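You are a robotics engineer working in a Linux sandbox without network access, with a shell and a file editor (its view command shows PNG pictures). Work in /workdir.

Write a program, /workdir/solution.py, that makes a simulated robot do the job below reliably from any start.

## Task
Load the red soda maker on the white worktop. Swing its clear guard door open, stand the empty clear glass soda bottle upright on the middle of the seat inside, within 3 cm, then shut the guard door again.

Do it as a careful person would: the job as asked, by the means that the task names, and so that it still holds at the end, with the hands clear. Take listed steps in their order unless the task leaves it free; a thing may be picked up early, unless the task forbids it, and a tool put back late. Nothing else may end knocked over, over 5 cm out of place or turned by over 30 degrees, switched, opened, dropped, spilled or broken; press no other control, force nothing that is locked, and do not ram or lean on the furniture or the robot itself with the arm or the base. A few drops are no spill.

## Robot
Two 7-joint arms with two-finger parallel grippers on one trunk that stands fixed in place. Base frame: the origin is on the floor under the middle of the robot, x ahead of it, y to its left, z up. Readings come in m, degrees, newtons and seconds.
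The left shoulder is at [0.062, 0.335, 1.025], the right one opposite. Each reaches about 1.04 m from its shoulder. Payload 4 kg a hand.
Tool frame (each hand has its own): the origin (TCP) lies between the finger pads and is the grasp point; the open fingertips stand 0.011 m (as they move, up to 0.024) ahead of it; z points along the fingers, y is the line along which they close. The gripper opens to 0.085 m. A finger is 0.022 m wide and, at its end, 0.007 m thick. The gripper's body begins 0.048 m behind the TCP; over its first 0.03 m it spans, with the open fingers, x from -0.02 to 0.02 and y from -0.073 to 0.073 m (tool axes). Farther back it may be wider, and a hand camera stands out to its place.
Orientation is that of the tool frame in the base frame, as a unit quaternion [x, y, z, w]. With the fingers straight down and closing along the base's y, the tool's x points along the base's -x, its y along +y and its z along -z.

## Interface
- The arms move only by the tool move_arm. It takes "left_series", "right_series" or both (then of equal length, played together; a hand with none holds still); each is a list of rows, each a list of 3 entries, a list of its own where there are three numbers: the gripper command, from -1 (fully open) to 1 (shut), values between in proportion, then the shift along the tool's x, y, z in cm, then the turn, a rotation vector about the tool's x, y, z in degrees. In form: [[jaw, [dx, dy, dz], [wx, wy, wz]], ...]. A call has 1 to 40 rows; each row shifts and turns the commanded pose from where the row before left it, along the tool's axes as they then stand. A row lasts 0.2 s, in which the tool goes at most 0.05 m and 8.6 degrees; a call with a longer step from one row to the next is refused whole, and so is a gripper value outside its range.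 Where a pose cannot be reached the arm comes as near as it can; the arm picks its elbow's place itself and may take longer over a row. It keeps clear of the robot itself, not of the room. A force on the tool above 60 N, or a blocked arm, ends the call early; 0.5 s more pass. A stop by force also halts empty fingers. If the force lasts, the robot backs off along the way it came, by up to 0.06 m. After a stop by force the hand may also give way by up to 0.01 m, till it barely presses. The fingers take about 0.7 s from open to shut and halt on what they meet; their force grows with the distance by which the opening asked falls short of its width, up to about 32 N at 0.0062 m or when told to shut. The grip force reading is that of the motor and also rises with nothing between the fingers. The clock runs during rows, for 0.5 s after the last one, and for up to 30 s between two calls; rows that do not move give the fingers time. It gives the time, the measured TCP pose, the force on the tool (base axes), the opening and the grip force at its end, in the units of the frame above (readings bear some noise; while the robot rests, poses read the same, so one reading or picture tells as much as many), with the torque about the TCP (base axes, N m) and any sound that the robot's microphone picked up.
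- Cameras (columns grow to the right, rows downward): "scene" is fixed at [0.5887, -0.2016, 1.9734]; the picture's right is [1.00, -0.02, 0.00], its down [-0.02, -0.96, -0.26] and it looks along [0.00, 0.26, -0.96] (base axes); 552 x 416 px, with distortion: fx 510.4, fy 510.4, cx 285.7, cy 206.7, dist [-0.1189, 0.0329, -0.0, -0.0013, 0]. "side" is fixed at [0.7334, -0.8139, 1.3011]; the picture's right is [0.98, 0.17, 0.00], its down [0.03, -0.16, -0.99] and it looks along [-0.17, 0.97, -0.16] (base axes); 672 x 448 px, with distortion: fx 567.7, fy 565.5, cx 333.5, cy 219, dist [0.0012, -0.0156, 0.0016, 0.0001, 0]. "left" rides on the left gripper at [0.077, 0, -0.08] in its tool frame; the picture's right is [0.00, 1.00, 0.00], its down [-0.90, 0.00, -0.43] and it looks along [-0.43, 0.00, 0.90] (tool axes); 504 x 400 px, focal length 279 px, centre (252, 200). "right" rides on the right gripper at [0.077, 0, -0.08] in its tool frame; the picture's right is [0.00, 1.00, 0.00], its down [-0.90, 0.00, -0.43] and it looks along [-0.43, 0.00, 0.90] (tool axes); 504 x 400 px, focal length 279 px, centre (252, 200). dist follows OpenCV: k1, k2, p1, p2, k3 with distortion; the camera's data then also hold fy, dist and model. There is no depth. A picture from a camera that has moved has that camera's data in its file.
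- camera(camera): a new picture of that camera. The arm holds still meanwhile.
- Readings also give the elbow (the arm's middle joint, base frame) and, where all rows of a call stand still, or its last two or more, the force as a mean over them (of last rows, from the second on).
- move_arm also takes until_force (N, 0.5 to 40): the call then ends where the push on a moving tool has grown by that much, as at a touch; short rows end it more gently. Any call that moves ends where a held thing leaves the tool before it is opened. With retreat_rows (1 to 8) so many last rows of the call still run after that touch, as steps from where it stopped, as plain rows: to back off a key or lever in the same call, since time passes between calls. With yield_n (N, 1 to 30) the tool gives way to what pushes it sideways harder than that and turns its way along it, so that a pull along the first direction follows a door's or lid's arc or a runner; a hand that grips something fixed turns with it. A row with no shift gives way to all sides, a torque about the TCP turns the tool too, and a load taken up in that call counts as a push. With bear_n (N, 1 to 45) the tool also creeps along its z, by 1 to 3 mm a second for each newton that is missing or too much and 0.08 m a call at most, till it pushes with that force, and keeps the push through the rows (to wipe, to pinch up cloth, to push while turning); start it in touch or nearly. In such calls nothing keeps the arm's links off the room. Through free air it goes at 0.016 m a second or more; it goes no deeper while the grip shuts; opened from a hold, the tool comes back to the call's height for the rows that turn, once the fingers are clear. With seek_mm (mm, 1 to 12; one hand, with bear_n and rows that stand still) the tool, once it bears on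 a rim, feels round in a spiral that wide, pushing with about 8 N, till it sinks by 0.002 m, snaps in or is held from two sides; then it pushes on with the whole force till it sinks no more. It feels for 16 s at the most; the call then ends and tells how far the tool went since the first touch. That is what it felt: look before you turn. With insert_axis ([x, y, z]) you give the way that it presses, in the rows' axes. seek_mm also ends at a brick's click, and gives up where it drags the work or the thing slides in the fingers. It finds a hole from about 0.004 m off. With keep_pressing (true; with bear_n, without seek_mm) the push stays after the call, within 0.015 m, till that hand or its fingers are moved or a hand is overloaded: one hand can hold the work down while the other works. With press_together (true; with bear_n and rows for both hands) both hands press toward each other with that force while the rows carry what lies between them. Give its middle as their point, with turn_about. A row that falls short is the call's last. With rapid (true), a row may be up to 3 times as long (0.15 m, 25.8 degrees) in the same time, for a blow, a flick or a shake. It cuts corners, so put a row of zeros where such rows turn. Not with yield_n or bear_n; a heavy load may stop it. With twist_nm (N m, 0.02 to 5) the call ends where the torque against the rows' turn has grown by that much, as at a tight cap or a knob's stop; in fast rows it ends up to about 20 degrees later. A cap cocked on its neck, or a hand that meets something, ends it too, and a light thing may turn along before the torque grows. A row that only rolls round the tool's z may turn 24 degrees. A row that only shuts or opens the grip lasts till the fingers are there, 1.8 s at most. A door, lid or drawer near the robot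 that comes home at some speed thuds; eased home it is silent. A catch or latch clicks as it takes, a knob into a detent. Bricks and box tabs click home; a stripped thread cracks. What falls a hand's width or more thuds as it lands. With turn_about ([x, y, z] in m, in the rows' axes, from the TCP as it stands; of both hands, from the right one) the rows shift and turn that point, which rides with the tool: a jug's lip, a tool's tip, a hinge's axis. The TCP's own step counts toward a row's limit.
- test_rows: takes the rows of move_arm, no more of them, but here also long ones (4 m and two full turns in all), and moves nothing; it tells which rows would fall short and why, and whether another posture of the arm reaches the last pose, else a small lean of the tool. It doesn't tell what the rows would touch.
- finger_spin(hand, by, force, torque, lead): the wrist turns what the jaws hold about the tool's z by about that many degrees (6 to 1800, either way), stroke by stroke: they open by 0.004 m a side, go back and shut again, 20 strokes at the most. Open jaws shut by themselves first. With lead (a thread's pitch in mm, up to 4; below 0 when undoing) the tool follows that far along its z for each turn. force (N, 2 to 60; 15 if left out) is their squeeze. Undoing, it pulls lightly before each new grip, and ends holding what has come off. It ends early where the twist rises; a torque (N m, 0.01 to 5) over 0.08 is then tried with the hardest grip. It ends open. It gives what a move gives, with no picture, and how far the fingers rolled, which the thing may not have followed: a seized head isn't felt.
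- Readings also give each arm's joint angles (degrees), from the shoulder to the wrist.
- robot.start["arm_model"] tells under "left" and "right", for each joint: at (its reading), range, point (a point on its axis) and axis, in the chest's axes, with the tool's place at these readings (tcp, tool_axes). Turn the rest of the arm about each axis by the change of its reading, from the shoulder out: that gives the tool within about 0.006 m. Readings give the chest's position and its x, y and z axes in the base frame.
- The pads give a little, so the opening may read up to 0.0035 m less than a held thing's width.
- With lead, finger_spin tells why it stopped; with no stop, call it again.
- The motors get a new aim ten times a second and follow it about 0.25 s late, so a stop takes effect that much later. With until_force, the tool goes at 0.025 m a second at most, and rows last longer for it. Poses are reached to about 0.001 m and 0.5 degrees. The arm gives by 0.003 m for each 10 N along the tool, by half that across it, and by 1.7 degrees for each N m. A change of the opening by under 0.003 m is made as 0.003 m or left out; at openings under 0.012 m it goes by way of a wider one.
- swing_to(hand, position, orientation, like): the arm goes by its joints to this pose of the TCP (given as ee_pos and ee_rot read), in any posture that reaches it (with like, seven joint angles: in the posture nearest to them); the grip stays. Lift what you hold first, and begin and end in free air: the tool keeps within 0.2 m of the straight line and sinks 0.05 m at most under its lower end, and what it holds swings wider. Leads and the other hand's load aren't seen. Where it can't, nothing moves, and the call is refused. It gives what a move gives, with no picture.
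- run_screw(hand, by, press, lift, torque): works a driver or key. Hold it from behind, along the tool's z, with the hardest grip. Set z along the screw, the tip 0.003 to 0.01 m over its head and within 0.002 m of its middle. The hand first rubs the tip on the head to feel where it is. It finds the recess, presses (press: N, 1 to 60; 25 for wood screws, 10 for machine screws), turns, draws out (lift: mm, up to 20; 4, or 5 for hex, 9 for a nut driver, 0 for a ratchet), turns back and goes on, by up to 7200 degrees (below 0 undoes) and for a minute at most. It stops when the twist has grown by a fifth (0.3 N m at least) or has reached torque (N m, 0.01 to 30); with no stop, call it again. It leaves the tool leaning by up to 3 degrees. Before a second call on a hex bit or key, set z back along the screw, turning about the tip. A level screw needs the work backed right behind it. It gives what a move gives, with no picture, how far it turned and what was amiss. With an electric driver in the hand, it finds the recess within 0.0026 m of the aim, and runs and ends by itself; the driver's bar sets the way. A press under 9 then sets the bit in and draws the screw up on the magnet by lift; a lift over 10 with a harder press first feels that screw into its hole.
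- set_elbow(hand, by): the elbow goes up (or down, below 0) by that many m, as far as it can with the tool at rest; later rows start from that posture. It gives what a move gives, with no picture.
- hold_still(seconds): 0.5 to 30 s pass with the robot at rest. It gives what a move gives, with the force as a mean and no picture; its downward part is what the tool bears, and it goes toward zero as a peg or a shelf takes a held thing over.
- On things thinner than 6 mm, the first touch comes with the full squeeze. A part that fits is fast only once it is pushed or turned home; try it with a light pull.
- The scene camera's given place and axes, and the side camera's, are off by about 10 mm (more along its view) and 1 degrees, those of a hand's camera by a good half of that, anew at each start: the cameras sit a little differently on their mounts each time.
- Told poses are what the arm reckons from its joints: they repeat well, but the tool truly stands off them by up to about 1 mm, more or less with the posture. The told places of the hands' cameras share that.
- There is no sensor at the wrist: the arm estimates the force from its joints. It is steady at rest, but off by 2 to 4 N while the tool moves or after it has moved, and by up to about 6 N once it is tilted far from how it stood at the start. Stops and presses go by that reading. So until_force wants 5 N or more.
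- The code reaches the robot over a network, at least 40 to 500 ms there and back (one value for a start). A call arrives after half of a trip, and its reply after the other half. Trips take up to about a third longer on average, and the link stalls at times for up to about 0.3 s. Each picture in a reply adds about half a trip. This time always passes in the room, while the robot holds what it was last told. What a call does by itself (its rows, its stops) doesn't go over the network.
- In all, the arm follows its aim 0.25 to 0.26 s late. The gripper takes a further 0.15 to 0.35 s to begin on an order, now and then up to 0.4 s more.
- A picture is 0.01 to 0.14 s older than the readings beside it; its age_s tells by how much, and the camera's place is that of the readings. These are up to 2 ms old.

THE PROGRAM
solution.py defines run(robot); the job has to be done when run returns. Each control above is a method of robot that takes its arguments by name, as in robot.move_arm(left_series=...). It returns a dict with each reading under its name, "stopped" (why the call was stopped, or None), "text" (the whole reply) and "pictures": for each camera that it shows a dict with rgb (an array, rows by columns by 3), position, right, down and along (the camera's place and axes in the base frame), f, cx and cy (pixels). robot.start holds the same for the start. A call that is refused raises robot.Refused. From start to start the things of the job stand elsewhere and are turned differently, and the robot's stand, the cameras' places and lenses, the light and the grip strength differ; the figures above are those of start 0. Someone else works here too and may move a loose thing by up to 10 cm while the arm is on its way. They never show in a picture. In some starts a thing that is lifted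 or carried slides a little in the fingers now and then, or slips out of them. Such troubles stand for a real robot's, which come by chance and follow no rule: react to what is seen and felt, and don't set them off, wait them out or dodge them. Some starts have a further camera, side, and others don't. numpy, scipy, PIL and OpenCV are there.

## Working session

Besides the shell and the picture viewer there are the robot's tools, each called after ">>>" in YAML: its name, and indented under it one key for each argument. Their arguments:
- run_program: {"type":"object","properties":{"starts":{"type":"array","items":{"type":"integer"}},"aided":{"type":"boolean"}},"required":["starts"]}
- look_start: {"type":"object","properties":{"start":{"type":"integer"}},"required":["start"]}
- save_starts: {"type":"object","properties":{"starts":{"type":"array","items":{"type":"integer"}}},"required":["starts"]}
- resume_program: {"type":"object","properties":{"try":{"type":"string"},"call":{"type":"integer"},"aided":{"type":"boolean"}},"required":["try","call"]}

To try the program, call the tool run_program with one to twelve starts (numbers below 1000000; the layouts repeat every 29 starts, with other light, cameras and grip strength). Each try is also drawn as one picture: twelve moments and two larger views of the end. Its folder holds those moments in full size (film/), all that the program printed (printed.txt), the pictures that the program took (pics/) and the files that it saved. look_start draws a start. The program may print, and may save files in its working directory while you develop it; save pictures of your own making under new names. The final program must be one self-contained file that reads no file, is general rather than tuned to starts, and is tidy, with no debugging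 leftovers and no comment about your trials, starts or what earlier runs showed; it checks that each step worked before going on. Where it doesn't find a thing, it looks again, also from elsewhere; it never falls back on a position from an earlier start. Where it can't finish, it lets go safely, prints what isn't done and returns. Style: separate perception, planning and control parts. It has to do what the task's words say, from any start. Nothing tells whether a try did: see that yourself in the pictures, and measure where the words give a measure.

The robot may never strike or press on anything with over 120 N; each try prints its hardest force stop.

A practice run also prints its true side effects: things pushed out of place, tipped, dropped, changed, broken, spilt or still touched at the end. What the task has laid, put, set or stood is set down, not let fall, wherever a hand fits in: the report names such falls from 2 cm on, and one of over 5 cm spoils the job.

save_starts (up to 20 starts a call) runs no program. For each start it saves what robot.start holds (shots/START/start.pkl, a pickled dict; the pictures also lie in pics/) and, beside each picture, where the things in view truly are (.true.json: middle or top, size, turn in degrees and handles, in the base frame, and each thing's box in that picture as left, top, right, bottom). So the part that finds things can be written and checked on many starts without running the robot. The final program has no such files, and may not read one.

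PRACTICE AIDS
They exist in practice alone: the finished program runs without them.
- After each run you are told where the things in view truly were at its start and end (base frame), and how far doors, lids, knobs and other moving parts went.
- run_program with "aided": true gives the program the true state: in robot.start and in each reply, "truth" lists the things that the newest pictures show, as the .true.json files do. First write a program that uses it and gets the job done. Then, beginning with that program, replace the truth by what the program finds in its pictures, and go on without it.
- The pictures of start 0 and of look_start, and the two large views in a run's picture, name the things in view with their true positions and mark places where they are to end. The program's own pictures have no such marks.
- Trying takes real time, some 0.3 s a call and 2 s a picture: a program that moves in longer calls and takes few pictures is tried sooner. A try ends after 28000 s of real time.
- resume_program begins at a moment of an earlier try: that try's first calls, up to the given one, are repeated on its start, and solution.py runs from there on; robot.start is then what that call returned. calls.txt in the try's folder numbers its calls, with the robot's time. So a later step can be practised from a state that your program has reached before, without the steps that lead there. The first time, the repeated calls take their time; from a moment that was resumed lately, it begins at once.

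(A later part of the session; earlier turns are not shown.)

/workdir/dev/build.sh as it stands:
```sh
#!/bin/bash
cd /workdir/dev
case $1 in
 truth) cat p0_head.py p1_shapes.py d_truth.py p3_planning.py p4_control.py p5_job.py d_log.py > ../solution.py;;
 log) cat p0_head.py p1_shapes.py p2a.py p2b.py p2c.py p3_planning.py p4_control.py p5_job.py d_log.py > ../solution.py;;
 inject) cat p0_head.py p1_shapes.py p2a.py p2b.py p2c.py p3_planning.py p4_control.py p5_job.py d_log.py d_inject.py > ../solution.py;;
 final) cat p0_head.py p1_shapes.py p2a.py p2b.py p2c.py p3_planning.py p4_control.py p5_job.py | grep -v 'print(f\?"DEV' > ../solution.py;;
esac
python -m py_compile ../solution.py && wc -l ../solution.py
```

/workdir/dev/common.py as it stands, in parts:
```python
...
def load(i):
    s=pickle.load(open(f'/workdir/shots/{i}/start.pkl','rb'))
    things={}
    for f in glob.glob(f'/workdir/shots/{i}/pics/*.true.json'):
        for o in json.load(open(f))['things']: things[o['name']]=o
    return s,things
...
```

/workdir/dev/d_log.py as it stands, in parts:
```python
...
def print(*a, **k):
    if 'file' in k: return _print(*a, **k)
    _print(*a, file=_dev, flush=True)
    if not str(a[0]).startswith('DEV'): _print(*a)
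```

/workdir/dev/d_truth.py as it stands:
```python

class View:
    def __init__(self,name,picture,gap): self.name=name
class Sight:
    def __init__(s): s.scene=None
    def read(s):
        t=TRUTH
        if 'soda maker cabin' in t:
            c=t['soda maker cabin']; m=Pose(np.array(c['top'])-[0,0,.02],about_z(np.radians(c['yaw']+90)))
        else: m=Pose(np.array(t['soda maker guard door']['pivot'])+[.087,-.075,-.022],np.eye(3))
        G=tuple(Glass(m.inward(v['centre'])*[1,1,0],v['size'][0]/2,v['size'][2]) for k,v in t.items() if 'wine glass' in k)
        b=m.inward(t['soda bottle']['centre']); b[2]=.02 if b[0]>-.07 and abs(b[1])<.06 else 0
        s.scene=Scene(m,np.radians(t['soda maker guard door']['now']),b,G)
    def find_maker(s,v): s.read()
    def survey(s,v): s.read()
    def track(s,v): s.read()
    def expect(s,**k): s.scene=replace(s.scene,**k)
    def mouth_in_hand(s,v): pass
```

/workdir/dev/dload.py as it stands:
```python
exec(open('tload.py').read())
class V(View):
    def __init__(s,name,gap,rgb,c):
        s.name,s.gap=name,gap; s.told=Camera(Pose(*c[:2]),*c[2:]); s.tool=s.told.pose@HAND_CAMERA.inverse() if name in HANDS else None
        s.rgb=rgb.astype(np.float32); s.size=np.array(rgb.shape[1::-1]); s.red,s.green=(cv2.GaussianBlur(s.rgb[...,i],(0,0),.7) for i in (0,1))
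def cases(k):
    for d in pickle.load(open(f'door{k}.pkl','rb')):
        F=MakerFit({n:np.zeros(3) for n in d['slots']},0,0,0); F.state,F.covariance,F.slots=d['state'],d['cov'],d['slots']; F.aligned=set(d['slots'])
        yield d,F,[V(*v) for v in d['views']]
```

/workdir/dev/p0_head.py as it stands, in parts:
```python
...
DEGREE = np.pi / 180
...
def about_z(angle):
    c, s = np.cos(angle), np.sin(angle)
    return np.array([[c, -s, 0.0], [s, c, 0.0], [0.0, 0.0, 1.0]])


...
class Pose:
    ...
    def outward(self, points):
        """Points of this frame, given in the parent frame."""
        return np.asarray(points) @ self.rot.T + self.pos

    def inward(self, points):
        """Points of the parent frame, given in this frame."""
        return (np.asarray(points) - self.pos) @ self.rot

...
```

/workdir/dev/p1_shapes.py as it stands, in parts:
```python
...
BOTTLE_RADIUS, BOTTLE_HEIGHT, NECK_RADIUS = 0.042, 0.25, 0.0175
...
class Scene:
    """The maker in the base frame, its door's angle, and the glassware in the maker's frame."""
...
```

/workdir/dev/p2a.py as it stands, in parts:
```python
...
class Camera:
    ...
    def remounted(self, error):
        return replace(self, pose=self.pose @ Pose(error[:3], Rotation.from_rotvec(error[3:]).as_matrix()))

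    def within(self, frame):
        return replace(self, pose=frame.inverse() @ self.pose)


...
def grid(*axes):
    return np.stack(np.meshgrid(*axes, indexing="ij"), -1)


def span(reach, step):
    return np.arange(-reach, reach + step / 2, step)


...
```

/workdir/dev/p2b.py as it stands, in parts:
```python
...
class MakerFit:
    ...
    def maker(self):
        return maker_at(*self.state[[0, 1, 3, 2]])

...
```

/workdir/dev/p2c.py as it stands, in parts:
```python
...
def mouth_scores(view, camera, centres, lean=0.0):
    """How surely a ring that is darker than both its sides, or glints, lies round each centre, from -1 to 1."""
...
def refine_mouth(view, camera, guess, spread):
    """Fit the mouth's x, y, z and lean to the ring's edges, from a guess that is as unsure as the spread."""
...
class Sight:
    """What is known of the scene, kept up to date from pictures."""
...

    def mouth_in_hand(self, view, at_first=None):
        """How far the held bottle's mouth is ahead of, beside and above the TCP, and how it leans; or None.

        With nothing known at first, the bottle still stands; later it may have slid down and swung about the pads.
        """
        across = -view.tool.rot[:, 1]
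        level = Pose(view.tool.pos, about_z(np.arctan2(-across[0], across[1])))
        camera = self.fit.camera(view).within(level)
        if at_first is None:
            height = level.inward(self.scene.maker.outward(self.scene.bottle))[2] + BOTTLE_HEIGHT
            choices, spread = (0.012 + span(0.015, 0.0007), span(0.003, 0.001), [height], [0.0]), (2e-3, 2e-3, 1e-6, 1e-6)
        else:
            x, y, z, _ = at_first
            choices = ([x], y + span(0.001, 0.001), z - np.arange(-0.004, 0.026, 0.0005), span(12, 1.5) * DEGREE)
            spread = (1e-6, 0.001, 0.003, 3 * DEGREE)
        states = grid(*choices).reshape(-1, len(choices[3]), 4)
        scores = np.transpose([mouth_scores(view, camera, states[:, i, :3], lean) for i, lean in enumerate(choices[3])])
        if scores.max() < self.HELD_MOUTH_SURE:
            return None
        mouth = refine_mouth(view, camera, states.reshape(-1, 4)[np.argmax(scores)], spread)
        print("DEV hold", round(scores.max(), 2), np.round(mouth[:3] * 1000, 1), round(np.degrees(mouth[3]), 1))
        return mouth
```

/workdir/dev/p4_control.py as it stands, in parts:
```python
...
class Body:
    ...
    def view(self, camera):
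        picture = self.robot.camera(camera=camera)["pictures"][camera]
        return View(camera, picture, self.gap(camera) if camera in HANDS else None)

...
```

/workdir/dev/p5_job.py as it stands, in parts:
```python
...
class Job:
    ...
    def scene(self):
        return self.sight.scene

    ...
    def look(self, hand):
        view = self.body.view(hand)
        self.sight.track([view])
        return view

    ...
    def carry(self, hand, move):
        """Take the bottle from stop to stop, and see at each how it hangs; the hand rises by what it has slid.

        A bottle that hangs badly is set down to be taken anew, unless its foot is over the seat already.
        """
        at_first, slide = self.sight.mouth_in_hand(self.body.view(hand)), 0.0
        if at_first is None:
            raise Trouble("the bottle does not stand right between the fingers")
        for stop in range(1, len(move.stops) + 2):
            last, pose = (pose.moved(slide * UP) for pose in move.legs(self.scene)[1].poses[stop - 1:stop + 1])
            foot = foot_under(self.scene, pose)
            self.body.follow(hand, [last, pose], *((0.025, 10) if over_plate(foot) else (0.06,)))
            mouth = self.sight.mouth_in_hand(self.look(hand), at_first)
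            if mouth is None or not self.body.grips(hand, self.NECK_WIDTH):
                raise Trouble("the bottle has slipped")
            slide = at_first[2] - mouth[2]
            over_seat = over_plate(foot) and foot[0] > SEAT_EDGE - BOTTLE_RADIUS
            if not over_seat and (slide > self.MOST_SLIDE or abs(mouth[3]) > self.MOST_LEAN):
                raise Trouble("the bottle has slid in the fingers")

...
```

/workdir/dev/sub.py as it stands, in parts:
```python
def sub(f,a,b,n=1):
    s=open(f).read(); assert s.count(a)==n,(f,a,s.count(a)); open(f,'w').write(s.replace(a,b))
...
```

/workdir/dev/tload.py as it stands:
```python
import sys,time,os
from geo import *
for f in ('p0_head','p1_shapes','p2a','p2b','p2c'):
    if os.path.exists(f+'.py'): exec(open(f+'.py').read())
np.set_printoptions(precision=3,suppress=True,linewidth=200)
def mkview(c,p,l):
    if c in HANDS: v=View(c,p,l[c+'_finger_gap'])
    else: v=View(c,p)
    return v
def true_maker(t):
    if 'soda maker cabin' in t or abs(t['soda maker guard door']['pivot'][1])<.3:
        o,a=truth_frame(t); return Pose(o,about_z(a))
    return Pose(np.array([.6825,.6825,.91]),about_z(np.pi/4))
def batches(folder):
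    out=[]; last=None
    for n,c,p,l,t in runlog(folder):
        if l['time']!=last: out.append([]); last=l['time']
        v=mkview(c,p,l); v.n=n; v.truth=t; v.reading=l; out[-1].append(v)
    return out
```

```bash
cd /workdir/dev; cat p3_planning.py
```

```text
# ------------------------------------------------------------------ planning

WIDE_GAP, NARROW_GAP, RELEASE_GAP, HANDLE_GAP = 0.085, 0.048, 0.043, 0.032
NECK_GRIP_HEIGHT = 0.238
NECK_AHEAD = 0.014        # the knuckles are wider than the cabin, so the neck goes near the fingertips
HANDLE_AHEAD = 0.008
DOOR_OPEN, DOOR_OPEN_ENOUGH = 105 * DEGREE, 92 * DEGREE
CARRY_HEIGHT = SEAT_HEIGHT + 0.016    # low, yet over the seat's edge should the bottle slide a little
DOORWAY, SEAT_FRONT, SEAT_SPOT = np.array([(-0.175, -0.0025, 0.0), (-0.028, -0.0025, SEAT_HEIGHT),
                                           (-0.015, -0.0025, SEAT_HEIGHT)])
WAY_IN = (*(np.array([x, DOORWAY[1], CARRY_HEIGHT]) for x in (-0.122, -0.092, -0.060, SEAT_FRONT[0])),
          SEAT_FRONT + 0.005 * UP, SEAT_SPOT + 0.005 * UP)    # the last stretch is low, to pass under the gas tube
LOOKOUTS = (0.22, -0.10, 0.06, -0.20, 0.30)


@dataclass(frozen=True)
class Block:
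    """An upright box, with its sides grown by a radius, to be cleared by a margin."""
    frame: Pose
    half: np.ndarray
    radius: float
    margin: float

    def distance(self, points):
        over = np.abs(self.frame.inward(points)) - self.half
        x, y, z = over[..., 0], over[..., 1], over[..., 2]
        flat = np.hypot(np.maximum(x, 0), np.maximum(y, 0)) + np.minimum(np.maximum(x, y), 0) - self.radius
        return np.hypot(np.maximum(flat, 0), np.maximum(z, 0)) + np.minimum(np.maximum(flat, z), 0) - self.margin


def boxes(frame, solids):
    return [Block(frame @ BASE.moved(np.add(lo, hi) / 2), np.subtract(hi, lo) / 2, 0.0, margin)
            for lo, hi, margin in solids]


def cylinder(foot, radius, height, margin):
    return Block(BASE.moved(foot + height / 2 * UP), height / 2 * UP, radius, margin)


def clearances(blocks, centres, radii):
    """For each set of spheres, its least distance from each block."""
    return np.stack([(block.distance(centres) - radii).min(-1) for block in blocks], -1)


def room_blocks(scene):
    cabin = [(lo, hi, 0.0) for lo, hi, _ in CABIN_BOXES]
    glasses = [cylinder(scene.maker.outward(g.foot), g.radius, g.height, 0.005) for g in scene.glasses]
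    return boxes(scene.maker, (*FITTINGS, *cabin)) + glasses


def door_blocks(scene, angle):
    return boxes(scene.maker @ door_frame(angle), DOOR_SOLIDS)


def bottle_blocks(scene, foot):
    if foot is None:
        return []
    return [cylinder(scene.maker.outward(foot), radius, height, 0.0)
            for radius, height in ((BOTTLE_RADIUS, 0.19), (0.026, 0.212), (NECK_RADIUS - 0.002, BOTTLE_HEIGHT))]


def transit_blocks(scene):
    return room_blocks(scene) + door_blocks(scene, scene.door) + boxes(scene.maker, [LOOSE_THINGS_LAYER])


def glassware_clearance(blocks, feet, radius):
    """Least distance from the blocks of a bottle or glass that stands or hangs with its foot at these places."""
    centres = np.asarray(feet)[..., None, :] + np.outer((0.05, 0.10, 0.155), UP)
    return clearances(blocks, centres, radius).min(-1)


def sweep_clearance(scene, feet, radius, angles):
    """Least distance of glassware from the door on its way through these angles."""
    blocks = [block for angle in angles for block in door_blocks(scene, angle)]
    return glassware_clearance(blocks, scene.maker.outward(feet), radius)


def tool_pose(point, yaw, pitch, ahead=0.0):
    """The hand, camera on top, dipped by the pitch and with the point so far ahead of its TCP."""
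    c, s = np.cos(pitch), np.sin(pitch)
    return Pose(np.asarray(point), about_z(yaw) @ [[s, 0, c], [0, -1, 0], [c, 0, -s]]).backed(ahead)


def interpolate(poses, step, turn):
    """The poses with more between them, none farther from the last than step and turn."""
    dense = [poses[0]]
    for a, b in zip(poses, poses[1:]):
        spin = Rotation.from_matrix(a.rot.T @ b.rot).as_rotvec()
        parts = np.linspace(0, 1, 1 + int(np.ceil(max(norm(b.pos - a.pos) / step, norm(spin) / turn, 1))))[1:]
        dense += [Pose(a.pos + part * (b.pos - a.pos), a.rot @ turned)
                  for part, turned in zip(parts, Rotation.from_rotvec(np.outer(parts, spin)).as_matrix())]
    return dense


@dataclass(frozen=True)
class Leg:
    """A stretch of the tool's way, with the opening of the fingers and what it must not touch."""
    poses: list
    gap: float
    blocks: list

    def hand_clearances(self):
        spheres = hand_spheres(self.gap)
        centres = np.array([pose.outward(spheres[:, :3]) for pose in interpolate(self.poses, 0.02, 8 * DEGREE)])
        return clearances(self.blocks, centres, spheres[:, 3]).min(0)


def off_handle(pose):
    return [pose, pose.backed(0.055), pose.backed(0.11, 0.015)]


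@dataclass(frozen=True)
class DoorMove:
    """Take the handle and swing the door; the bar turns between the pads on the way."""
    end: float
    first_yaw: float
    last_yaw: float
    pitch: float

    def legs(self, scene):
        count = 2 + int(abs(self.end - scene.door) / (5 * DEGREE))
        angles, yaws = np.linspace((scene.door, self.first_yaw), (self.end, self.last_yaw), count).T
        arc = [scene.maker @ tool_pose(door_frame(angle).outward(HANDLE), yaw, self.pitch, HANDLE_AHEAD)
               for angle, yaw in zip(angles, yaws)]
        blocks = room_blocks(scene) + bottle_blocks(scene, scene.bottle)
        return (Leg([arc[0].backed(0.13, 0.01), arc[0].backed(0.055), arc[0]], HANDLE_GAP,
                    blocks + door_blocks(scene, scene.door)[:1]),
                Leg(arc, 0.01, blocks),
                Leg(off_handle(arc[-1]), HANDLE_GAP, blocks + door_blocks(scene, self.end)[:1]))


def neck_pose(scene, foot, yaw, pitch):
    return scene.maker @ tool_pose(foot + NECK_GRIP_HEIGHT * UP, yaw, pitch, NECK_AHEAD)


def foot_under(scene, pose):
    """Where the foot is of a bottle that hangs in the hand at this pose as it was taken."""
    return scene.maker.inward(pose.backed(-NECK_AHEAD).pos) - NECK_GRIP_HEIGHT * UP


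def off_neck(scene, pose):
    return [pose, pose.backed(0.05), pose.backed(0.19 if over_plate(foot_under(scene, pose)) else 0.09, 0.05)]


@dataclass(frozen=True)
class BottleMove:
    """Take the bottle by its neck and carry it to the goal; each stop is a place of its foot and the hand's yaw."""
    stops: tuple
    goal: np.ndarray
    first_yaw: float
    pitch: float
    gap: float

    def legs(self, scene):
        grip = neck_pose(scene, scene.bottle, self.first_yaw, self.pitch)
        lifted = grip.moved((self.stops[0][0][2] - scene.bottle[2]) * UP)
        carry = [neck_pose(scene, foot, yaw, self.pitch) for foot, yaw in self.stops]
        down = neck_pose(scene, self.goal, self.stops[-1][1], self.pitch)
        blocks = room_blocks(scene) + door_blocks(scene, scene.door)
        reach = [grip.backed(0.10, 0.08), grip.backed(0.025, 0.045), grip]
        return (Leg(off_neck(scene, grip)[::-1] if on_seat(scene.bottle) else reach, self.gap,
                    blocks + bottle_blocks(scene, scene.bottle)),
                Leg([grip, lifted, *carry, down], 2 * NECK_RADIUS, blocks),
                Leg(off_neck(scene, down), RELEASE_GAP, blocks))


@dataclass(frozen=True)
class Stay:
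    """Wait at one pose."""
    pose: Pose

    def legs(self, scene):
        return (Leg([self.pose], WIDE_GAP, transit_blocks(scene)),)


def worktop_grid(step, inset):
    axes = [np.arange(lo + inset, hi - inset, step) for lo, hi in WORKTOP_AREA.T]
    return np.array([(x, y, 0.0) for x, y in product(*axes)])


def carrying_blocks(scene):
    body = (PLATE_BOX[0], (*PLATE_BOX[1][:2], 0.56), 0.0)
    glasses = [cylinder(scene.maker.outward(g.foot), g.radius, g.height, 0.0) for g in scene.glasses]
    return boxes(scene.maker, (body, *FITTINGS[1:])) + door_blocks(scene, scene.door) + glasses


def bottle_way(scene, end):
    """The places by which the bottle's foot gets to the end: low and round the glasses, or else over them."""
    start, blocks = scene.bottle, carrying_blocks(scene)
    vias = np.vstack([(start + end) / 2, worktop_grid(0.02, 0.03)])
    tracks = np.concatenate([np.linspace(start, vias, 16), np.linspace(vias, end, 16)])
    spare = glassware_clearance(blocks, scene.maker.outward(tracks), BOTTLE_RADIUS)
    cost = np.sum(norm(np.diff(tracks, axis=0)) * (1 + 100 * np.maximum(0.03 - spare[1:], 0)), 0)
    cost[spare.min(0) < min(0.008, spare[0, 0] - 0.001, spare[-1, 0] - 0.001)] = np.inf
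    if np.isfinite(cost.min()):
        return vias[np.argmin(cost)] + CARRY_HEIGHT * UP, end + CARRY_HEIGHT * UP
    height = max([glass.height for glass in scene.glasses], default=0) + CARRY_HEIGHT
    return end + height * UP, end + CARRY_HEIGHT * UP


def bottle_moves(scene, way, straight_in, goal, last_yaws, pitches):
    """Ways to carry the bottle; the hand turns along the way, and no more once it goes straight in."""
    gone = np.cumsum(norm(np.diff([scene.bottle, *way], axis=0)[:, :2]) + 1e-6)
    for first, last, pitch, gap in product(range(-75, 76, 15), last_yaws, pitches, (WIDE_GAP, NARROW_GAP)):
        yaws = np.r_[np.interp(gone, (0, gone[-1]), (first, last)), np.full(len(straight_in), last)] * DEGREE
        cost = 0.004 * abs(first - last) + 0.05 * (pitch - 10) + 40 * (WIDE_GAP - gap)
        yield cost, BottleMove(tuple(zip([*way, *straight_in], yaws)), goal, first * DEGREE, pitch * DEGREE, gap)


def loading_moves(scene):
    if on_seat(scene.bottle):
        return [(0.0, BottleMove(((WAY_IN[-1], 0.0),), SEAT_SPOT, 0.0, 10 * DEGREE, RELEASE_GAP))]
    return bottle_moves(scene, bottle_way(scene, DOORWAY), WAY_IN, SEAT_SPOT, (0,), (10, 16))


def clearing_moves(scene):
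    """Ways to stand the bottle on a free spot, away from the door's swing and the worktop's edges."""
    spots = worktop_grid(0.02, 0.09)
    spare = np.minimum(sweep_clearance(scene, spots, BOTTLE_RADIUS, np.linspace(scene.door, DOOR_OPEN, 15)),
                       glassware_clearance(carrying_blocks(scene), scene.maker.outward(spots), BOTTLE_RADIUS))
    cost = 10 * np.maximum(0.06 - spare, 0) + norm(spots - DOORWAY) + 0.3 * norm(spots - scene.bottle) + spots[:, 1]
    spot = spots[np.argmin(cost)]
    return bottle_moves(scene, bottle_way(scene, spot), (), spot, (-30, 0, 30), (10, 16, 40))


def door_moves(scene, end):
    """Ways to swing the door, with the hand never too far from square to it."""
    def yaws(angle):
        return [slant * DEGREE - angle for slant in range(-40, 71, 10)]

    for first, last, pitch in product(yaws(scene.door), yaws(end), (25, 35)):
        slant = max(abs(first + scene.door), abs(last + end))
        if max(abs(first), abs(last), abs(first - last)) < 75 * DEGREE:
            cost = slant + 0.5 * abs(first - last) + 0.03 * (pitch - 25)
            yield cost, DoorMove(end, first, last, pitch * DEGREE)


def resting_moves(scene, hand):
    """Poses near the shoulder, out of the other arm's way, from which the camera sees the work."""
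    side = 1 if hand == "left" else -1
    for x, y, z in product((0.33, 0.25, 0.40), (0.36, 0.28, 0.44), (1.40, 1.47)):
        point = np.array([x, side * y, z])
        way = scene.maker.outward((-0.15, 0, 0)) - point
        cost = 10 * norm(point - (0.33, side * 0.36, 1.40))
        yield cost, Stay(tool_pose(point, np.arctan2(way[1], way[0]), 20 * DEGREE))


def lookout_moves(scene, spot):
    """Poses over this spot along the worktop's front edge, from which the camera looks steeply down."""
    for shift, yaw in product(product((0, -0.06), (0, -0.06, 0.06), (0, -0.05)), (0, -25, 25, -50, 50)):
        tool = tool_pose(np.zeros(3), yaw * DEGREE, 46 * DEGREE)
        eye = np.add((-0.45, spot, 0.58), shift)
        yield 15 * norm(shift) + 0.04 * abs(yaw), Stay(scene.maker @ tool.moved(eye - (tool @ HAND_CAMERA).pos))


def glance_pose(pose):
    """A pose near this one, a little higher, from which the camera sees farther ahead."""
    raised = Pose(pose.pos + 0.03 * UP, Rotation.from_rotvec((0, -15 * DEGREE, 0)).as_matrix() @ pose.rot)
    return raised if raised.rot[2, 2] < -0.4 else pose


class Kinematics:
    """One arm's joints and links; all methods take many postures at once."""
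    LINKS = np.array([(1, 3, 0.45, 0.050), (1, 3, 0.62, 0.050), (1, 3, 0.80, 0.050), (1, 3, 1.00, 0.062),
                      (3, 5, 0.25, 0.050), (3, 5, 0.50, 0.048), (3, 5, 0.75, 0.048), (3, 5, 1.00, 0.060)])
    UNTWISTED = np.radians([100, 75, 100, 180, 125, 180, 180])

    def __init__(self, start, hand):
        model = start["arm_model"][hand]
        chest = Pose(np.array(start["chest position"]), np.array(start["chest axes"]).T)
        self.zero, self.limits = np.radians(model["at"]), np.radians(model["range"]).T
        self.points = chest.outward([*model["point"], model["tcp"]])
        axes = np.array(model["axis"]) @ chest.rot.T
        self.axes = axes / norm(axes)[:, None]
        self.skews = np.array([np.cross(np.eye(3), axis) for axis in self.axes])
        self.tool = Rotation.from_matrix(chest.rot @ np.array(model["tool_axes"]).T).as_matrix()
        self.pedestal = cylinder(self.points[1] - 0.28 * UP, 0.055, 0.34, 0.02)

    def forward(self, q):
        """The joints' places with the TCP last, the joints' axes, and the tool's axes."""
        angles = (q - self.zero)[:, :, None, None]
        turns = np.eye(3) + np.sin(angles) * self.skews + (1 - np.cos(angles)) * (self.skews @ self.skews)
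        rot, places, axes = np.tile(np.eye(3), (len(q), 1, 1)), [np.tile(self.points[0], (len(q), 1))], []
        for i, link in enumerate(np.diff(self.points, axis=0)):
            axes.append(rot @ self.axes[i])
            rot = rot @ turns[:, i]
            places.append(places[-1] + rot @ link)
        return np.stack(places, 1), np.stack(axes, 1), rot @ self.tool

    def pose(self, q):
        places, _, rot = self.forward(q[None])
        return Pose(places[0, -1], rot[0])

    def solve(self, q, pose, steps, damping):
        """Postures that reach the pose with the least motion, what they miss it by, and their dexterity."""
        for _ in range(steps):
            places, axes, rot = self.forward(q)
            spin = Rotation.from_matrix(pose.rot @ rot.transpose(0, 2, 1)).as_rotvec()
            error = np.hstack([pose.pos - places[:, -1], spin])
            jacobian = np.concatenate([np.cross(axes, places[:, -1:] - places[:, :-1]), axes], 2)
            gram = jacobian.transpose(0, 2, 1) @ jacobian
            step = (jacobian @ np.linalg.solve(gram + damping ** 2 * np.eye(6), error[..., None]))[..., 0]
            q = q + step / np.maximum(1, 2 * np.abs(step).max(1, keepdims=True))
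        return q, norm(error), np.sqrt(np.abs(np.linalg.eigvalsh(gram)[:, 0]))

    def slack(self, q):
        return np.minimum(q - self.limits[0], self.limits[1] - q).min(-1)

    def postures(self, pose, near, rng):
        """Distinct postures that reach the pose, some of them sought near the given one."""
        seeds = np.vstack([rng.normal(near, 0.4, (100, 7)), rng.uniform(-2, 2, (200, 7))])
        q, miss, _ = self.solve(seeds, pose, 25, 0.03)
        q = (q + np.pi) % (2 * np.pi) - np.pi
        q = q[(miss < 2e-3) & (self.slack(q) > 8 * DEGREE) & np.all(np.abs(q) < self.UNTWISTED, 1)]
        return q[np.unique(np.round(q / (20 * DEGREE)), axis=0, return_index=True)[1]]

    def link_spheres(self, q):
        places = self.forward(q)[0]
        a, b = places[:, self.LINKS[:, 0].astype(int)], places[:, self.LINKS[:, 1].astype(int)]
        return a + self.LINKS[:, 2:3] * (b - a), self.LINKS[:, 3]

    def spheres(self, q, gap):
        places, _, rot = self.forward(q)
        (centres, radii), hand = self.link_spheres(q), hand_spheres(gap)
        hand_centres = places[:, -1:] + hand[:, :3] @ rot.transpose(0, 2, 1)
        return np.hstack([centres, hand_centres]), np.concatenate([radii, hand[:, 3]])

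    def clearance(self, q, gap, blocks):
        """Least distance of the whole arm from the blocks and from itself."""
        centres, radii = self.spheres(q, gap)
        folded = norm(centres[:, :3, None] - centres[:, None, 8:]) - radii[:3, None] - radii[8:] - 0.02
        return np.minimum(clearances([*blocks, self.pedestal], centres, radii).min(-1), folded.min((1, 2)))

    def blocks(self, q):
        """The arm as an obstacle for the other one."""
        centres, radii = self.spheres(q[None], WIDE_GAP)
        spheres = [*zip(centres[0, radii > 0.035], radii[radii > 0.035]), (self.pose(q).backed(0.03).pos, 0.075)]
        return [self.pedestal] + [cylinder(centre - radius * UP, radius, 2 * radius, 0.03) for centre, radius in spheres]


@dataclass(frozen=True)
class Plan:
    cost: float
    hand: str
    move: object
    posture: np.ndarray


class Planner:
    """Chooses arm, posture and way; its postures are those that the arms now have."""
    TOUCH = -0.003
    EASY = np.radians([10, -15, 0, 90, -30, 50, 40])
    JOINT_COSTS = np.array([1.2, 1.5, 0.5, 0.3, 0.3, 0.2, 0.2])

    def __init__(self, start):
        self.arms = {hand: Kinematics(start, hand) for hand in HANDS}
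        self.rng = np.random.default_rng(0)

    def robot_blocks(self, hand, postures):
        other = other_hand(hand)
        return boxes(BASE, TRUNK_SOLIDS) + self.arms[other].blocks(postures[other])

    def hand_cost(self, legs):
        spare = np.concatenate([leg.hand_clearances() for leg in legs])
        return np.inf if spare.min() < self.TOUCH else np.sum(np.maximum(1 - spare / 0.025, 0) ** 2)

    def arm_costs(self, hand, q, legs, robot):
        """What it costs to follow the legs from each of these postures."""
        arm, strain = self.arms[hand], np.zeros(len(q))
        for leg in legs:
            poses = interpolate(leg.poses, 0.03, 8 * DEGREE)
            track, miss, dexterity = [], [], []
            for pose in poses:
                q, missed, dexterous = arm.solve(q, pose, 3, 0.005)
                track.append(q), miss.append(missed), dexterity.append(dexterous)
            track = np.concatenate(track)
            room = clearances(leg.blocks, *arm.link_spheres(track)).min(-1)
            shares = (room / 0.05, arm.clearance(track, leg.gap, robot) / 0.04,
                      (arm.slack(track) - 5 * DEGREE) / (20 * DEGREE),
                      (np.concatenate(dexterity) - 0.02) / 0.08, (np.abs(track[:, 5]) + 15 * DEGREE) / (40 * DEGREE))
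            shares = np.reshape(shares, (len(shares), len(poses), -1)).min(1)
            strain = np.maximum(strain, 4 * np.sum(np.maximum(1 - shares, 0) ** 2, 0))
            strain[(shares.min(0) < 0) | (np.max(miss, 0) > 3e-3)] = np.inf
        return strain

    def plans(self, scene, moves, postures, hands=HANDS):
        """Workable plans among the moves, the best first."""
        rated = [(cost + self.hand_cost(legs), move, legs) for cost, move in moves for legs in [move.legs(scene)]]
        plans = []
        for cost, move, legs in sorted(rated, key=lambda entry: entry[0]):
            if cost + 0.8 >= min([plan.cost for plan in plans], default=np.inf):
                break
            for hand in hands:
                q = self.arms[hand].postures(legs[0].poses[0], postures[hand], self.rng)
                if len(q):
                    costs = cost + self.arm_costs(hand, q, legs, self.robot_blocks(hand, postures))
                    costs += norm(self.JOINT_COSTS * (q - self.EASY)) + 0.1 * norm(q - postures[hand])
                    plans += [Plan(costs[i], hand, move, q[i]) for i in np.argsort(costs)[:3] if np.isfinite(costs[i])]
        return sorted(plans, key=lambda plan: plan.cost)

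    def transit(self, hand, goal, blocks, postures):
        """Postures between which the arm gets to the goal in straight joint motions, or None."""
        arm, start = self.arms[hand], postures[hand]
        blocks = blocks + self.robot_blocks(hand, postures)
        ends = arm.clearance(np.array([start, goal]), WIDE_GAP, blocks) - 0.004

        def free(a, b, steps=16):
            tracks = np.linspace(a, b, steps)
            wanted = np.minimum(ends[0] + 0.03 * norm(tracks - start), ends[1] + 0.03 * norm(tracks - goal))
            spare = arm.clearance(tracks.reshape(-1, 7), WIDE_GAP, blocks).reshape(wanted.shape)
            return np.all(spare > np.minimum(wanted, 0.025), 0)

        if free(start[None], goal, 32)[0]:
            return [start, goal]
        for spread in (0.15, 0.3, 0.6):
            vias = np.linspace(start, goal, 200) + spread * self.rng.normal(size=(200, 7))
            vias = vias[(arm.slack(vias) > 5 * DEGREE) & free(vias, vias, 1)]
            firsts, lasts = np.vstack([start, vias[free(start, vias)]]), np.vstack([goal, vias[free(vias, goal)]])
            lengths = norm(firsts - start)[:, None] + norm(firsts[:, None] - lasts) + norm(lasts - goal)
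            for batch in np.array_split(np.argsort(lengths, None)[:400], 8):
                i, j = np.unravel_index(batch, lengths.shape)
                if len(batch) and len(works := np.flatnonzero(free(firsts[i], lasts[j], 24))):
                    return [start, firsts[i[works[0]]], lasts[j[works[0]]], goal]
        return None
```

```bash
cd /workdir/dev; cat p4_control.py d_log.py t34.py sumrun.sh
```

```text
# ------------------------------------------------------------------ control

class Body:
    """The robot's controls, with the latest readings."""
    MAX_ROWS = 40
    STILL = [0.0, 0.0, 0.0]

    def __init__(self, robot):
        self.robot, self.reading = robot, robot.start
        self.jaws = {hand: self.jaw_for(self.gap(hand)) for hand in HANDS}
        self.clicked = False

    @staticmethod
    def jaw_for(gap):
        return float(np.clip(1 - 2 * gap / WIDE_GAP, -1, 1))

    def gap(self, hand):
        return self.reading[f"{hand}_finger_gap"]

    def pose(self, hand):
        turn = Rotation.from_quat(self.reading[f"{hand}_ee_rot"])
        return Pose(np.array(self.reading[f"{hand}_ee_pos"]), turn.as_matrix())

    def postures(self):
        return {hand: np.radians(self.reading[f"{hand}_joint angles"]) for hand in HANDS}

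    def grips(self, hand, width):
        return self.jaws[hand] == 1 and abs(self.gap(hand) - width) < 0.004

    def view(self, camera):
        picture = self.robot.camera(camera=camera)["pictures"][camera]
        return View(camera, picture, self.gap(camera) if camera in HANDS else None)

    def views(self):
        return [self.view(camera) for camera in self.robot.start["pictures"]]

    def command(self, control, **arguments):
        try:
            self.reading = getattr(self.robot, control)(**arguments)
        except self.robot.Refused as refusal:
            raise NoWay(f"the robot refused a move ({refusal})") from None
        self.clicked |= "click" in str(self.reading.get("heard"))

    def rows(self, hand, poses):
        return [[self.jaws[hand], (100 * step.pos).tolist(), Rotation.from_matrix(step.rot).as_rotvec(True).tolist()]
                for a, b in zip(poses, poses[1:]) for step in [a.inverse() @ b]]

    def can_follow(self, hand, poses):
        reply = self.robot.test_rows(**{f"{hand}_series": self.rows(hand, [self.pose(hand), *poses])})
        return f"{hand} hand would fall short" not in reply

    def feel_along(self, hand, poses, speed, force=None):
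        """Move through the poses; tells whether the hand got to the last without being stopped."""
        rows = self.rows(hand, interpolate([self.pose(hand), *poses], 0.2 * speed, 6 * DEGREE))
        guard = {"until_force": force} if force else {}
        for first in range(0, len(rows), self.MAX_ROWS):
            self.command("move_arm", **{f"{hand}_series": rows[first:first + self.MAX_ROWS]}, **guard)
            if self.reading["stopped"]:
                return False
            if any(key.startswith(f"{hand} hand out of reach") for key in self.reading):
                raise Trouble(f"the {hand} arm fell short")
        return True

    def follow(self, hand, poses, speed=0.08, force=None):
        if not self.feel_along(hand, poses, speed, force):
            raise Trouble(f"the {hand} arm was stopped ({self.reading['stopped']})")

    def set_gap(self, hand, gap):
        self.jaws[hand] = self.jaw_for(gap)
        self.command("move_arm", **{f"{hand}_series": [[self.jaws[hand], self.STILL, self.STILL]] * 3})

    def grip(self, hand, width, thing):
        self.set_gap(hand, 0.0)
        if not self.grips(hand, width):
            raise Trouble(f"the fingers missed {thing}")

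    def swing(self, hand, arm, route, piece=45 * DEGREE):
        """Go through the postures in pieces so short that the robot's own way cannot stray from them."""
        for a, b in zip(route, route[1:]):
            postures = np.linspace(a, b, 1 + int(np.ceil(np.abs(b - a).max() / piece)))
            for last, q in zip(postures, postures[1:]):
                pose = arm.pose(q)
                try:
                    self.command("swing_to", hand=hand, position=pose.pos.tolist(), like=np.degrees(q).tolist(),
                                 orientation=Rotation.from_matrix(pose.rot).as_quat().tolist())
                except NoWay:
                    if piece < 20 * DEGREE:
                        raise
                    self.swing(hand, arm, [last, q], piece / 3)
                if self.reading["stopped"]:
                    raise Trouble(f"the {hand} arm was stopped ({self.reading['stopped']})")


import pickle as _pickle, time as _time
TRUTH = {}
class _Logged:
    def __init__(s, robot):
        s.r = robot; s.start = robot.start; s.Refused = robot.Refused; s.last = robot.start; s.n = 0
        s.f = open('log.pkl', 'wb'); s.note(robot.start)
        for c, p in robot.start.get('pictures', {}).items(): s.keep(c, p)
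    def note(s, r):
        if isinstance(r.get('truth'), list):
            for t in r['truth']: TRUTH[t['name']] = t
    def keep(s, c, p):
        _pickle.dump((s.n, c, p, {k: v for k, v in s.last.items() if k not in ('pictures', 'truth', 'text')}, dict(TRUTH)), s.f); s.f.flush()
    def __getattr__(s, name):
        def call(**k):
            s.n += 1
            r = getattr(s.r, name)(**k); s.note(r)
            if name == 'camera': s.keep(k['camera'], r['pictures'][k['camera']])
            elif name != 'test_rows':
                s.last = r; h = k.get('hand') or ('left' if 'left_series' in k else 'right')
                extra = [(a, b) for a, b in r.items() if not a.startswith(('left_', 'right_', 'chest', 'truth', 'text', 'time', 'stopped', 'pictures')) and 'joints allow' not in a]
                b = [t for t in (r.get('truth') or []) if isinstance(t, dict) and t['name'] == 'soda bottle']; extra += [(t['centre'], t['tilt']) for t in b]
                dq = np.round(np.abs(np.subtract(r[h + '_joint angles'], k['like'])).max(), 1) if 'like' in k else ''
                print('#', s.n, name[:5], h[0], 't%.0f' % r['time'], r[h + '_ee_pos'], np.round(r[h + '_joint angles']).astype(int).tolist(), dq, 'F', r[h + '_wrist_force'], 'gap', r[h + '_finger_gap'], r['stopped'] or '', extra or '', file=s.g, flush=True)
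            return r
        return call
    g = open('moves.txt', 'w')
_run = run
def run(robot):
    t = _time.process_time(); _run(_Logged(robot)); print('DEV cpu', round(_time.process_time() - t))
_dev = open('dev.txt', 'w'); _print = print
np.set_printoptions(suppress=True, linewidth=200)
def print(*a, **k):
    if 'file' in k: return _print(*a, **k)
    _print(*a, file=_dev, flush=True)
    if not str(a[0]).startswith('DEV'): _print(*a)
exec(open('dload.py').read())
import io,contextlib
class F:
    def camera(s,v): return v.told.remounted(s.m)
for run,seq in pickle.load(open(f'h2_{sys.argv[1]}.pkl','rb')):
    S=Sight(); S.fit=F(); ref=None; line=run[4:].replace('start','')
    for e in seq:
        v=V(*e['view']); S.fit.m=e['mount']; M=Pose(*e['maker'])
        with contextlib.redirect_stdout(io.StringIO()):
            if ref is None:
                x=M.inward(v.tool.pos); S.scene=Scene(M,0,x*[1,1,0]+[0,0,.02*(x[2]>.252)]); ref=S.mouth_in_hand(v); b=S.mouth_in_hand(v,ref); t0=e['true']
                line+=f' x{ref[0]*1e3:.1f}'+(f'/{t0[2]*1e3:.0f}' if t0 else '')+f' base {(ref[2]-b[2])*1e3:.1f},{np.degrees(b[3]):.1f} |'; continue
            h=S.mouth_in_hand(v,ref)
        if h is None: line+=' none'; continue
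        line+=f' {(b[2]-h[2])*1e3:.0f},{np.degrees(h[3]-b[3]):.0f}'+(f'({(e["true"][0]-t0[0])*1e3:.0f},{-np.degrees((e["true"][2]-t0[2])/.113):.0f})' if t0 else '')
    print(line)
#!/bin/bash
for d in /workdir/runs/$1_*; do echo "== ${d##*/} $(tail -1 $d/calls.txt | cut -c1-14) $(grep -h 'DEV cpu' $d/dev.txt | cut -c5-)"
grep -E 'DEV (bottle|hold|mouth|INJ)|Looking|Not done' $d/dev.txt | sed 's/array//g; s/np.float64//g' | python -c "
import sys,re
o=[]
for l in sys.stdin:
    n=re.findall(r'-?\d+\.?\d*',l)
    if 'DEV bottle' in l: o.append(f'B{n[3]}/{n[4]},{n[7]},{n[10]}')
    elif 'DEV mouth' in l: o.append('m'+n[0])
    elif 'DEV hold' in l: o.append(f'h{n[0]}z{float(n[3]):.0f}t{float(n[4]):.0f}')
    elif 'INJ' in l: o.append('INJ')
    else: o.append('<'+l[15:50].strip()+'>')
print(' '.join(o))"
done
```

```bash
cd /workdir/dev; cp p2c.py p2c.bak; cp p5_job.py p5_job.bak; cat > e50.py <<'EOF'
exec(open('sub.py').read())
s=open('p2c.py').read()
i=s.index('    def mouth_in_hand(')
s=s[:i]+'''    def mouth_as_taken(self, view):
        """Where in the hand the mouth of the bottle is while that still stands, or None."""
        height = self.scene.maker.outward(self.scene.bottle)[2] + BOTTLE_HEIGHT - view.tool.pos[2]
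        choices = (0.012 + span(0.015, 0.0007), span(0.003, 0.001), [height], [0.0])
        mouth = self.held_mouth(view, choices, (0.002, 0.002, 1e-6, 1e-6))
        return None if mouth is None else self.mouth_as_carried(view, mouth)

    def mouth_as_carried(self, view, taken):
        """Where in the hand the mouth is once the bottle may have slid down and swung about the pads, or None."""
        x, y, z, _ = taken
        choices = ([x], y + span(0.001, 0.001), z - np.arange(-0.004, 0.026, 0.0005), span(12, 1.5) * DEGREE)
        return self.held_mouth(view, choices, (1e-6, 0.001, 0.003, 3 * DEGREE))

    def held_mouth(self, view, choices, spread):
        """Among the choices, how far the mouth is ahead of, beside and above the TCP, and how it leans; or None."""
        across = -view.tool.rot[:, 1]
        camera = self.fit.camera(view).within(Pose(view.tool.pos, about_z(np.arctan2(-across[0], across[1]))))
        states = grid(*choices).reshape(-1, len(choices[3]), 4)
        scores = np.transpose([mouth_scores(view, camera, states[:, i, :3], lean) for i, lean in enumerate(choices[3])])
        if scores.max() < self.HELD_MOUTH_SURE:
            return None
        mouth = refine_mouth(view, camera, states.reshape(-1, 4)[np.argmax(scores)], spread)
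        print("DEV hold", round(scores.max(), 2), np.round(mouth[:3] * 1000, 1), round(np.degrees(mouth[3]), 1))
        return mouth
'''
open('p2c.py','w').write(s)
sub('p5_job.py','''        at_first, slide = self.sight.mouth_in_hand(self.body.view(hand)), 0.0
        if at_first is None:''','''        taken, slide = self.sight.mouth_as_taken(self.body.view(hand)), 0.0
        if taken is None:''')
sub('p5_job.py','mouth = self.sight.mouth_in_hand(self.look(hand), at_first)','mouth = self.sight.mouth_as_carried(self.look(hand), taken)')
sub('p5_job.py','            slide = at_first[2] - mouth[2]\n','            slide, lean = taken[2] - mouth[2], mouth[3] - taken[3]\n')
sub('p5_job.py','abs(mouth[3]) > self.MOST_LEAN','abs(lean) > self.MOST_LEAN')
EOF
cat sub.py; python e50.py; grep -n "mouth_in_hand\|at_first" p*.py d_*.py; ls h2_*; cat dload.py
```

```text
def sub(f,a,b,n=1):
    s=open(f).read(); assert s.count(a)==n,(f,a,s.count(a)); open(f,'w').write(s.replace(a,b))
def between(f,a,b,new):
    s=open(f).read(); i=s.index(a); j=s.index(b,i) if b else len(s); open(f,'w').write(s[:i]+new+s[j:])
d_inject.py:17:_mh=Sight.mouth_in_hand
d_inject.py:18:def _mouth_in_hand(s,view,at_first=None):
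d_inject.py:19:    r=_mh(s,view,at_first); x=s.scene.maker.inward(view.tool.pos)
d_inject.py:20:    if at_first is not None and abs(x[1])<.02 and r is not None:
d_inject.py:24:Sight.mouth_in_hand=_mouth_in_hand
d_truth.py:18:    def mouth_in_hand(s,v): pass
h2_0.pkl
h2_1.pkl
exec(open('tload.py').read())
class V(View):
    def __init__(s,name,gap,rgb,c):
        s.name,s.gap=name,gap; s.told=Camera(Pose(*c[:2]),*c[2:]); s.tool=s.told.pose@HAND_CAMERA.inverse() if name in HANDS else None
        s.rgb=rgb.astype(np.float32); s.size=np.array(rgb.shape[1::-1]); s.red,s.green=(cv2.GaussianBlur(s.rgb[...,i],(0,0),.7) for i in (0,1))
def cases(k):
    for d in pickle.load(open(f'door{k}.pkl','rb')):
        F=MakerFit({n:np.zeros(3) for n in d['slots']},0,0,0); F.state,F.covariance,F.slots=d['state'],d['cov'],d['slots']; F.aligned=set(d['slots'])
        yield d,F,[V(*v) for v in d['views']]
```

```bash
cd /workdir/dev; cat > t35.py <<'EOF'
exec(open('dload.py').read())
import io,contextlib
class F:
    def camera(s,v): return v.told.remounted(s.m)
E=[]
for run,seq in pickle.load(open(f'h2_{sys.argv[1]}.pkl','rb')):
    S=Sight(); S.fit=F(); ref=None; line=run[4:].replace('start','')
    for e in seq:
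        v=V(*e['view']); S.fit.m=e['mount']; M=Pose(*e['maker'])
        with contextlib.redirect_stdout(io.StringIO()):
            if ref is None:
                x=M.inward(v.tool.pos); S.scene=Scene(M,0,x*[1,1,0]+[0,0,.02*(x[2]>.252)]); ref=S.mouth_as_taken(v); t0=e['true']
                line+=f' z{ref[2]*1e3:.1f} l{np.degrees(ref[3]):.1f} |'; continue
            h=S.mouth_as_carried(v,ref)
        if h is None: line+=' none'; continue
        line+=f' {(ref[2]-h[2])*1e3:.0f},{np.degrees(h[3]-ref[3]):.0f}'+(f'({(e["true"][0]-t0[0])*1e3:.0f},{-np.degrees((e["true"][2]-t0[2])/.113):.0f})' if t0 else '')
    print(line)
EOF
cat tload.py; (python t35.py 0 > o0.txt &  python t35.py 1 > o1.txt; wait); cat o0.txt o1.txt; cat d_inject.py
```

```text
import sys,time,os
from geo import *
for f in ('p0_head','p1_shapes','p2a','p2b','p2c'):
    if os.path.exists(f+'.py'): exec(open(f+'.py').read())
np.set_printoptions(precision=3,suppress=True,linewidth=200)
def mkview(c,p,l):
    if c in HANDS: v=View(c,p,l[c+'_finger_gap'])
    else: v=View(c,p)
    return v
def true_maker(t):
    if 'soda maker cabin' in t or abs(t['soda maker guard door']['pivot'][1])<.3:
        o,a=truth_frame(t); return Pose(o,about_z(a))
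    return Pose(np.array([.6825,.6825,.91]),about_z(np.pi/4))
def batches(folder):
    out=[]; last=None
    for n,c,p,l,t in runlog(folder):
        if l['time']!=last: out.append([]); last=l['time']
        v=mkview(c,p,l); v.n=n; v.truth=t; v.reading=l; out[-1].append(v)
    return out
0 z8.8 l0.6 | -0,1(1,0) 0,0(-0,-0) 0,0(0,0) 0,1(-1,-0) -0,1(0,-0) -0,0(0,0)
41 z9.0 l0.2 | 0,-0(-1,-1) 0,0(-1,-0) 0,-0(-0,-0) 3,-0(2,-1) 3,0(2,-0) 3,0(2,-0)
102 z9.3 l1.6 | -0,-0(0,-0) -0,1(-0,-0) -0,0(1,0) 0,0(-1,0) 0,0(-1,-0) 0,0(-1,0)
104 z10.0 l3.9 |
104 z9.6 l3.6 | 0,0(0,0) 0,-0(0,0) 1,-2(0,-0)
104 z8.7 l1.7 | -0,-0(0,-0) 0,-1(0,-0) 0,-1(-1,-0) -0,1(0,0) -0,1(-0,0) -0,1(1,-0)
108 z8.0 l0.8 | 0,-0(1,-0) -0,3(0,-1) 4,2(3,0) 4,1(3,-0) 4,1(3,-0) 5,-1(4,0)
112 z8.6 l3.2 | 0,0(0,0) 0,-1(-0,-0) 0,-1(0,1) 0,-1(-0,-0) 0,-1(-0,0) 0,-1(-0,0)
117 z8.5 l2.1 | -0,-0(-1,-1) 0,-2(-0,-0) 0,-2(0,-0)
117 z8.7 l1.4 | 0,-0(1,-0) -0,-1(1,-0) 0,-0(-0,-0) -0,-0(-1,-0)
117 z8.1 l1.1 | 0,1(-2,1) 0,-1(-2,0)
117 z7.2 l-0.1 | 0,0(0,1) 0,0(-1,0)
120 z9.5 l1.3 | 0,-0(-0,-0) 0,0(-0,-0) 0,-0(0,-0)
120 z8.3 l1.0 |
120 z8.7 l0.8 | -0,-0(0,-1) 0,-0(-1,-0) 0,-1(-1,-1)
120 z7.1 l-6.0 | -0,1(0,-0) -0,0(-0,-0) 0,-1(0,-0)
120 z8.9 l-5.1 | -0,2(1,1) -1,3(2,1) -1,3(1,2) -0,2(1,2)
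123 z8.8 l2.5 | 0,0(-1,0) 0,0(-1,0) 1,-1(-1,0) 0,-2(-0,0) 0,-1(1,-0) 0,-1(-0,0)
123 z9.6 l2.5 |
123 z9.7 l2.1 | 0,-1(-0,-1) 0,-1(-0,-0) 0,-0(1,-0) 0,-0(1,-0) 0,-1(0,-1) 0,-1(-0,-0) 0,-0(0,-0)
123 z8.5 l1.5 | 0,0(0,-0) -0,1(0,-1)
125 z7.8 l1.0 | -0,-0 0,-0 0,-0 0,1 3,0 3,0 3,-0 3,0 3,0
127 z10.3 l2.5 | -0,-0 -0,-0 -1,-1 0,-0 0,0 -0,-1 -1,-0 -1,-0 -1,-0
130 z8.1 l-0.7 | 1,-1 0,1 0,1 0,1 0,1 0,1 0,1 0,1 0,1
136 z9.3 l1.4 | -0,0 0,0 0,-0 0,-0 -0,0 -0,0 0,0 -0,0 0,-0
140 z9.2 l3.0 | 0,-0 0,1 1,-2 1,-2 0,1 0,1 0,1 0,1 1,-2
143 z9.4 l2.4 | 0,-0 -1,0 -0,1 -0,1 -0,1 -0,2 -1,2 -0,2 -1,2
3 z10.2 l1.8 | 0,0(-0,-0) 0,-0(0,0) -0,-0(0,-0)
3 z8.3 l1.4 | 1,-3(-0,-0) 1,-1(-0,-1) 1,-1(-0,-0) 1,-2(-0,-1) 1,-2(-0,-0) 1,-2(-1,-1)
6 z9.1 l3.0 | 0,-0(0,-0) 8,-1(6,0) 8,-0(7,0) 8,-1(6,-0) 8,-0(6,0) 8,-1(7,0)
103 z7.6 l2.8 | 0,-5(-0,-1) 0,-1(0,-1) 0,-0(0,-0) 1,-3(-0,-0) 0,-1(-1,-1) 0,-1(-0,-0)
106 z8.6 l0.9 | 0,-0(0,-0) 0,-0(1,-1) 0,-0(-0,-1) 0,1(-1,-0) 0,0(-1,-0) 0,1(-1,-0)
109 z9.4 l3.0 | 0,-0(0,-1) 0,-1(0,0) 0,-1(-1,0)
109 z9.1 l-1.5 | 0,1(-0,0) -0,3(-1,-0) -0,3(0,0) -1,4(-0,0) -0,3(0,0) -0,3(1,-0)
115 z8.4 l0.3 | 0,0(1,-0) -0,2(1,-1) -0,2(0,-1) -0,2(0,-0) -0,2(1,-1) -0,1(1,-1)
118 z9.8 l2.6 | 0,-1(1,0) 0,-0(-0,-0) 0,-0(0,-0)
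118 z9.7 l1.9 | -0,0(0,-1) 2,0(1,-0) 2,1(2,-1) 2,1(2,-0)
118 z9.5 l1.9 | -0,2(0,0) -1,2(-1,0)
121 z9.0 l1.6 | -0,0(-1,-0) -0,0(-0,0) 3,0(2,1) 3,-1(1,0) 2,0(2,0) 5,-2(3,1)
121 z9.4 l1.6 | 0,-0(0,0) 0,1(-0,0) 8,-1(6,1) 8,-2(6,1) 7,-1(6,1) 7,-1(6,1) 7,-1(6,1)
121 z9.0 l2.6 | 0,0(0,0) 0,-0(0,-0)
121 z10.1 l2.4 | -0,1(-1,-0) -0,1(-0,-0)
124 z9.4 l2.6 | 1,0(0,-0)
124 z10.2 l3.9 | 1,-2(0,-0) 1,-2(-0,-0) 1,-2(-0,-0)
124 z9.2 l2.7 | 0,-1(-0,1) 1,-2(-0,-1) 1,-2(0,-1) 1,-2(-0,-1) 0,-1(-0,-1) 0,-1(-0,-1)
124 z9.7 l2.3 | 0,-0(1,-1) 0,1(0,-0) 0,1(-0,0) 0,-1(0,-0) -0,1(0,-0) 0,0(0,-0) 0,0(1,-0)
124 z8.4 l1.9 | -0,1(0,0) -0,0(0,0)
124 z9.6 l2.4 | 0,-0(-1,0) -0,-1(-0,-0)
126 z9.8 l2.1 | 0,0 0,-1 1,-1 0,0 0,0 0,-0 0,0 0,0 0,-0
129 z8.6 l0.5 | 0,-0 5,-3 4,0 4,0 5,-3 5,-3 5,-3 5,-3 5,-2
134 z9.3 l6.2 | -0,0
134 z8.3 l4.4 | 0,-1 0,-1 0,-0 0,-1 0,-0 0,-0 0,-1 0,-0 0,-1
139 z9.9 l1.5 | -0,0 0,0 0,1 0,0 -0,-0 0,0 0,1 0,0 0,0
142 z9.0 l0.8 | -0,0 -0,1 -0,0 -0,1 -0,1 -0,1 -0,1 -0,0 -0,0
153 z10.0 l2.6 | -0,-1 -0,1 -0,-0
153 z9.2 l1.6 | 0,-1 0,-0 1,-1 0,-0 0,0 1,-1 0,0 0,-0 1,-1

_done=set()
def _once(k):
    if k in _done: return False
    _done.add(k); print('DEV INJECT',k); return True
_fm=Sight.find_maker
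def _find_maker(s,views):
    if _once('maker'): s.seen+=views; return False
    return _fm(s,views)
Sight.find_maker=_find_maker
_fg=Sight.find_glassware
def _find_glassware(s,views):
    r=_fg(s,views)
    if r and s.scene.door>1.5 and _once('moved'): s.expect_bottle(s.scene.bottle+np.array([-0.03,-0.07,0]))
    return r
Sight.find_glassware=_find_glassware
_mh=Sight.mouth_in_hand
def _mouth_in_hand(s,view,at_first=None):
    r=_mh(s,view,at_first); x=s.scene.maker.inward(view.tool.pos)
    if at_first is not None and abs(x[1])<.02 and r is not None:
        if -.09<x[0]<-.06 and _once('doorway'): return None
        if x[0]>-.05 and _once('inside'): return None
    return r
Sight.mouth_in_hand=_mouth_in_hand
_sb=Sight.spot_bottle
def _spot_bottle(s,view):
    r=_sb(s,view)
    if r and on_seat(s.scene.bottle) and s.scene.bottle[0]>-.022 and 'inside' in _done and _once('unseen'): return False
    if r and abs(s.scene.bottle[0]+.175)<.02 and 'doorway' in _done and _once('unseen0'): return False
    return r
Sight.spot_bottle=_spot_bottle
_cm=Body.command
def _command(s,c,**k):
    _cm(s,c,**k); s.clicked=False
Body.command=_command
```

```bash
cd /workdir/dev; ./build.sh log
```

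```text
1574 ../solution.py
```

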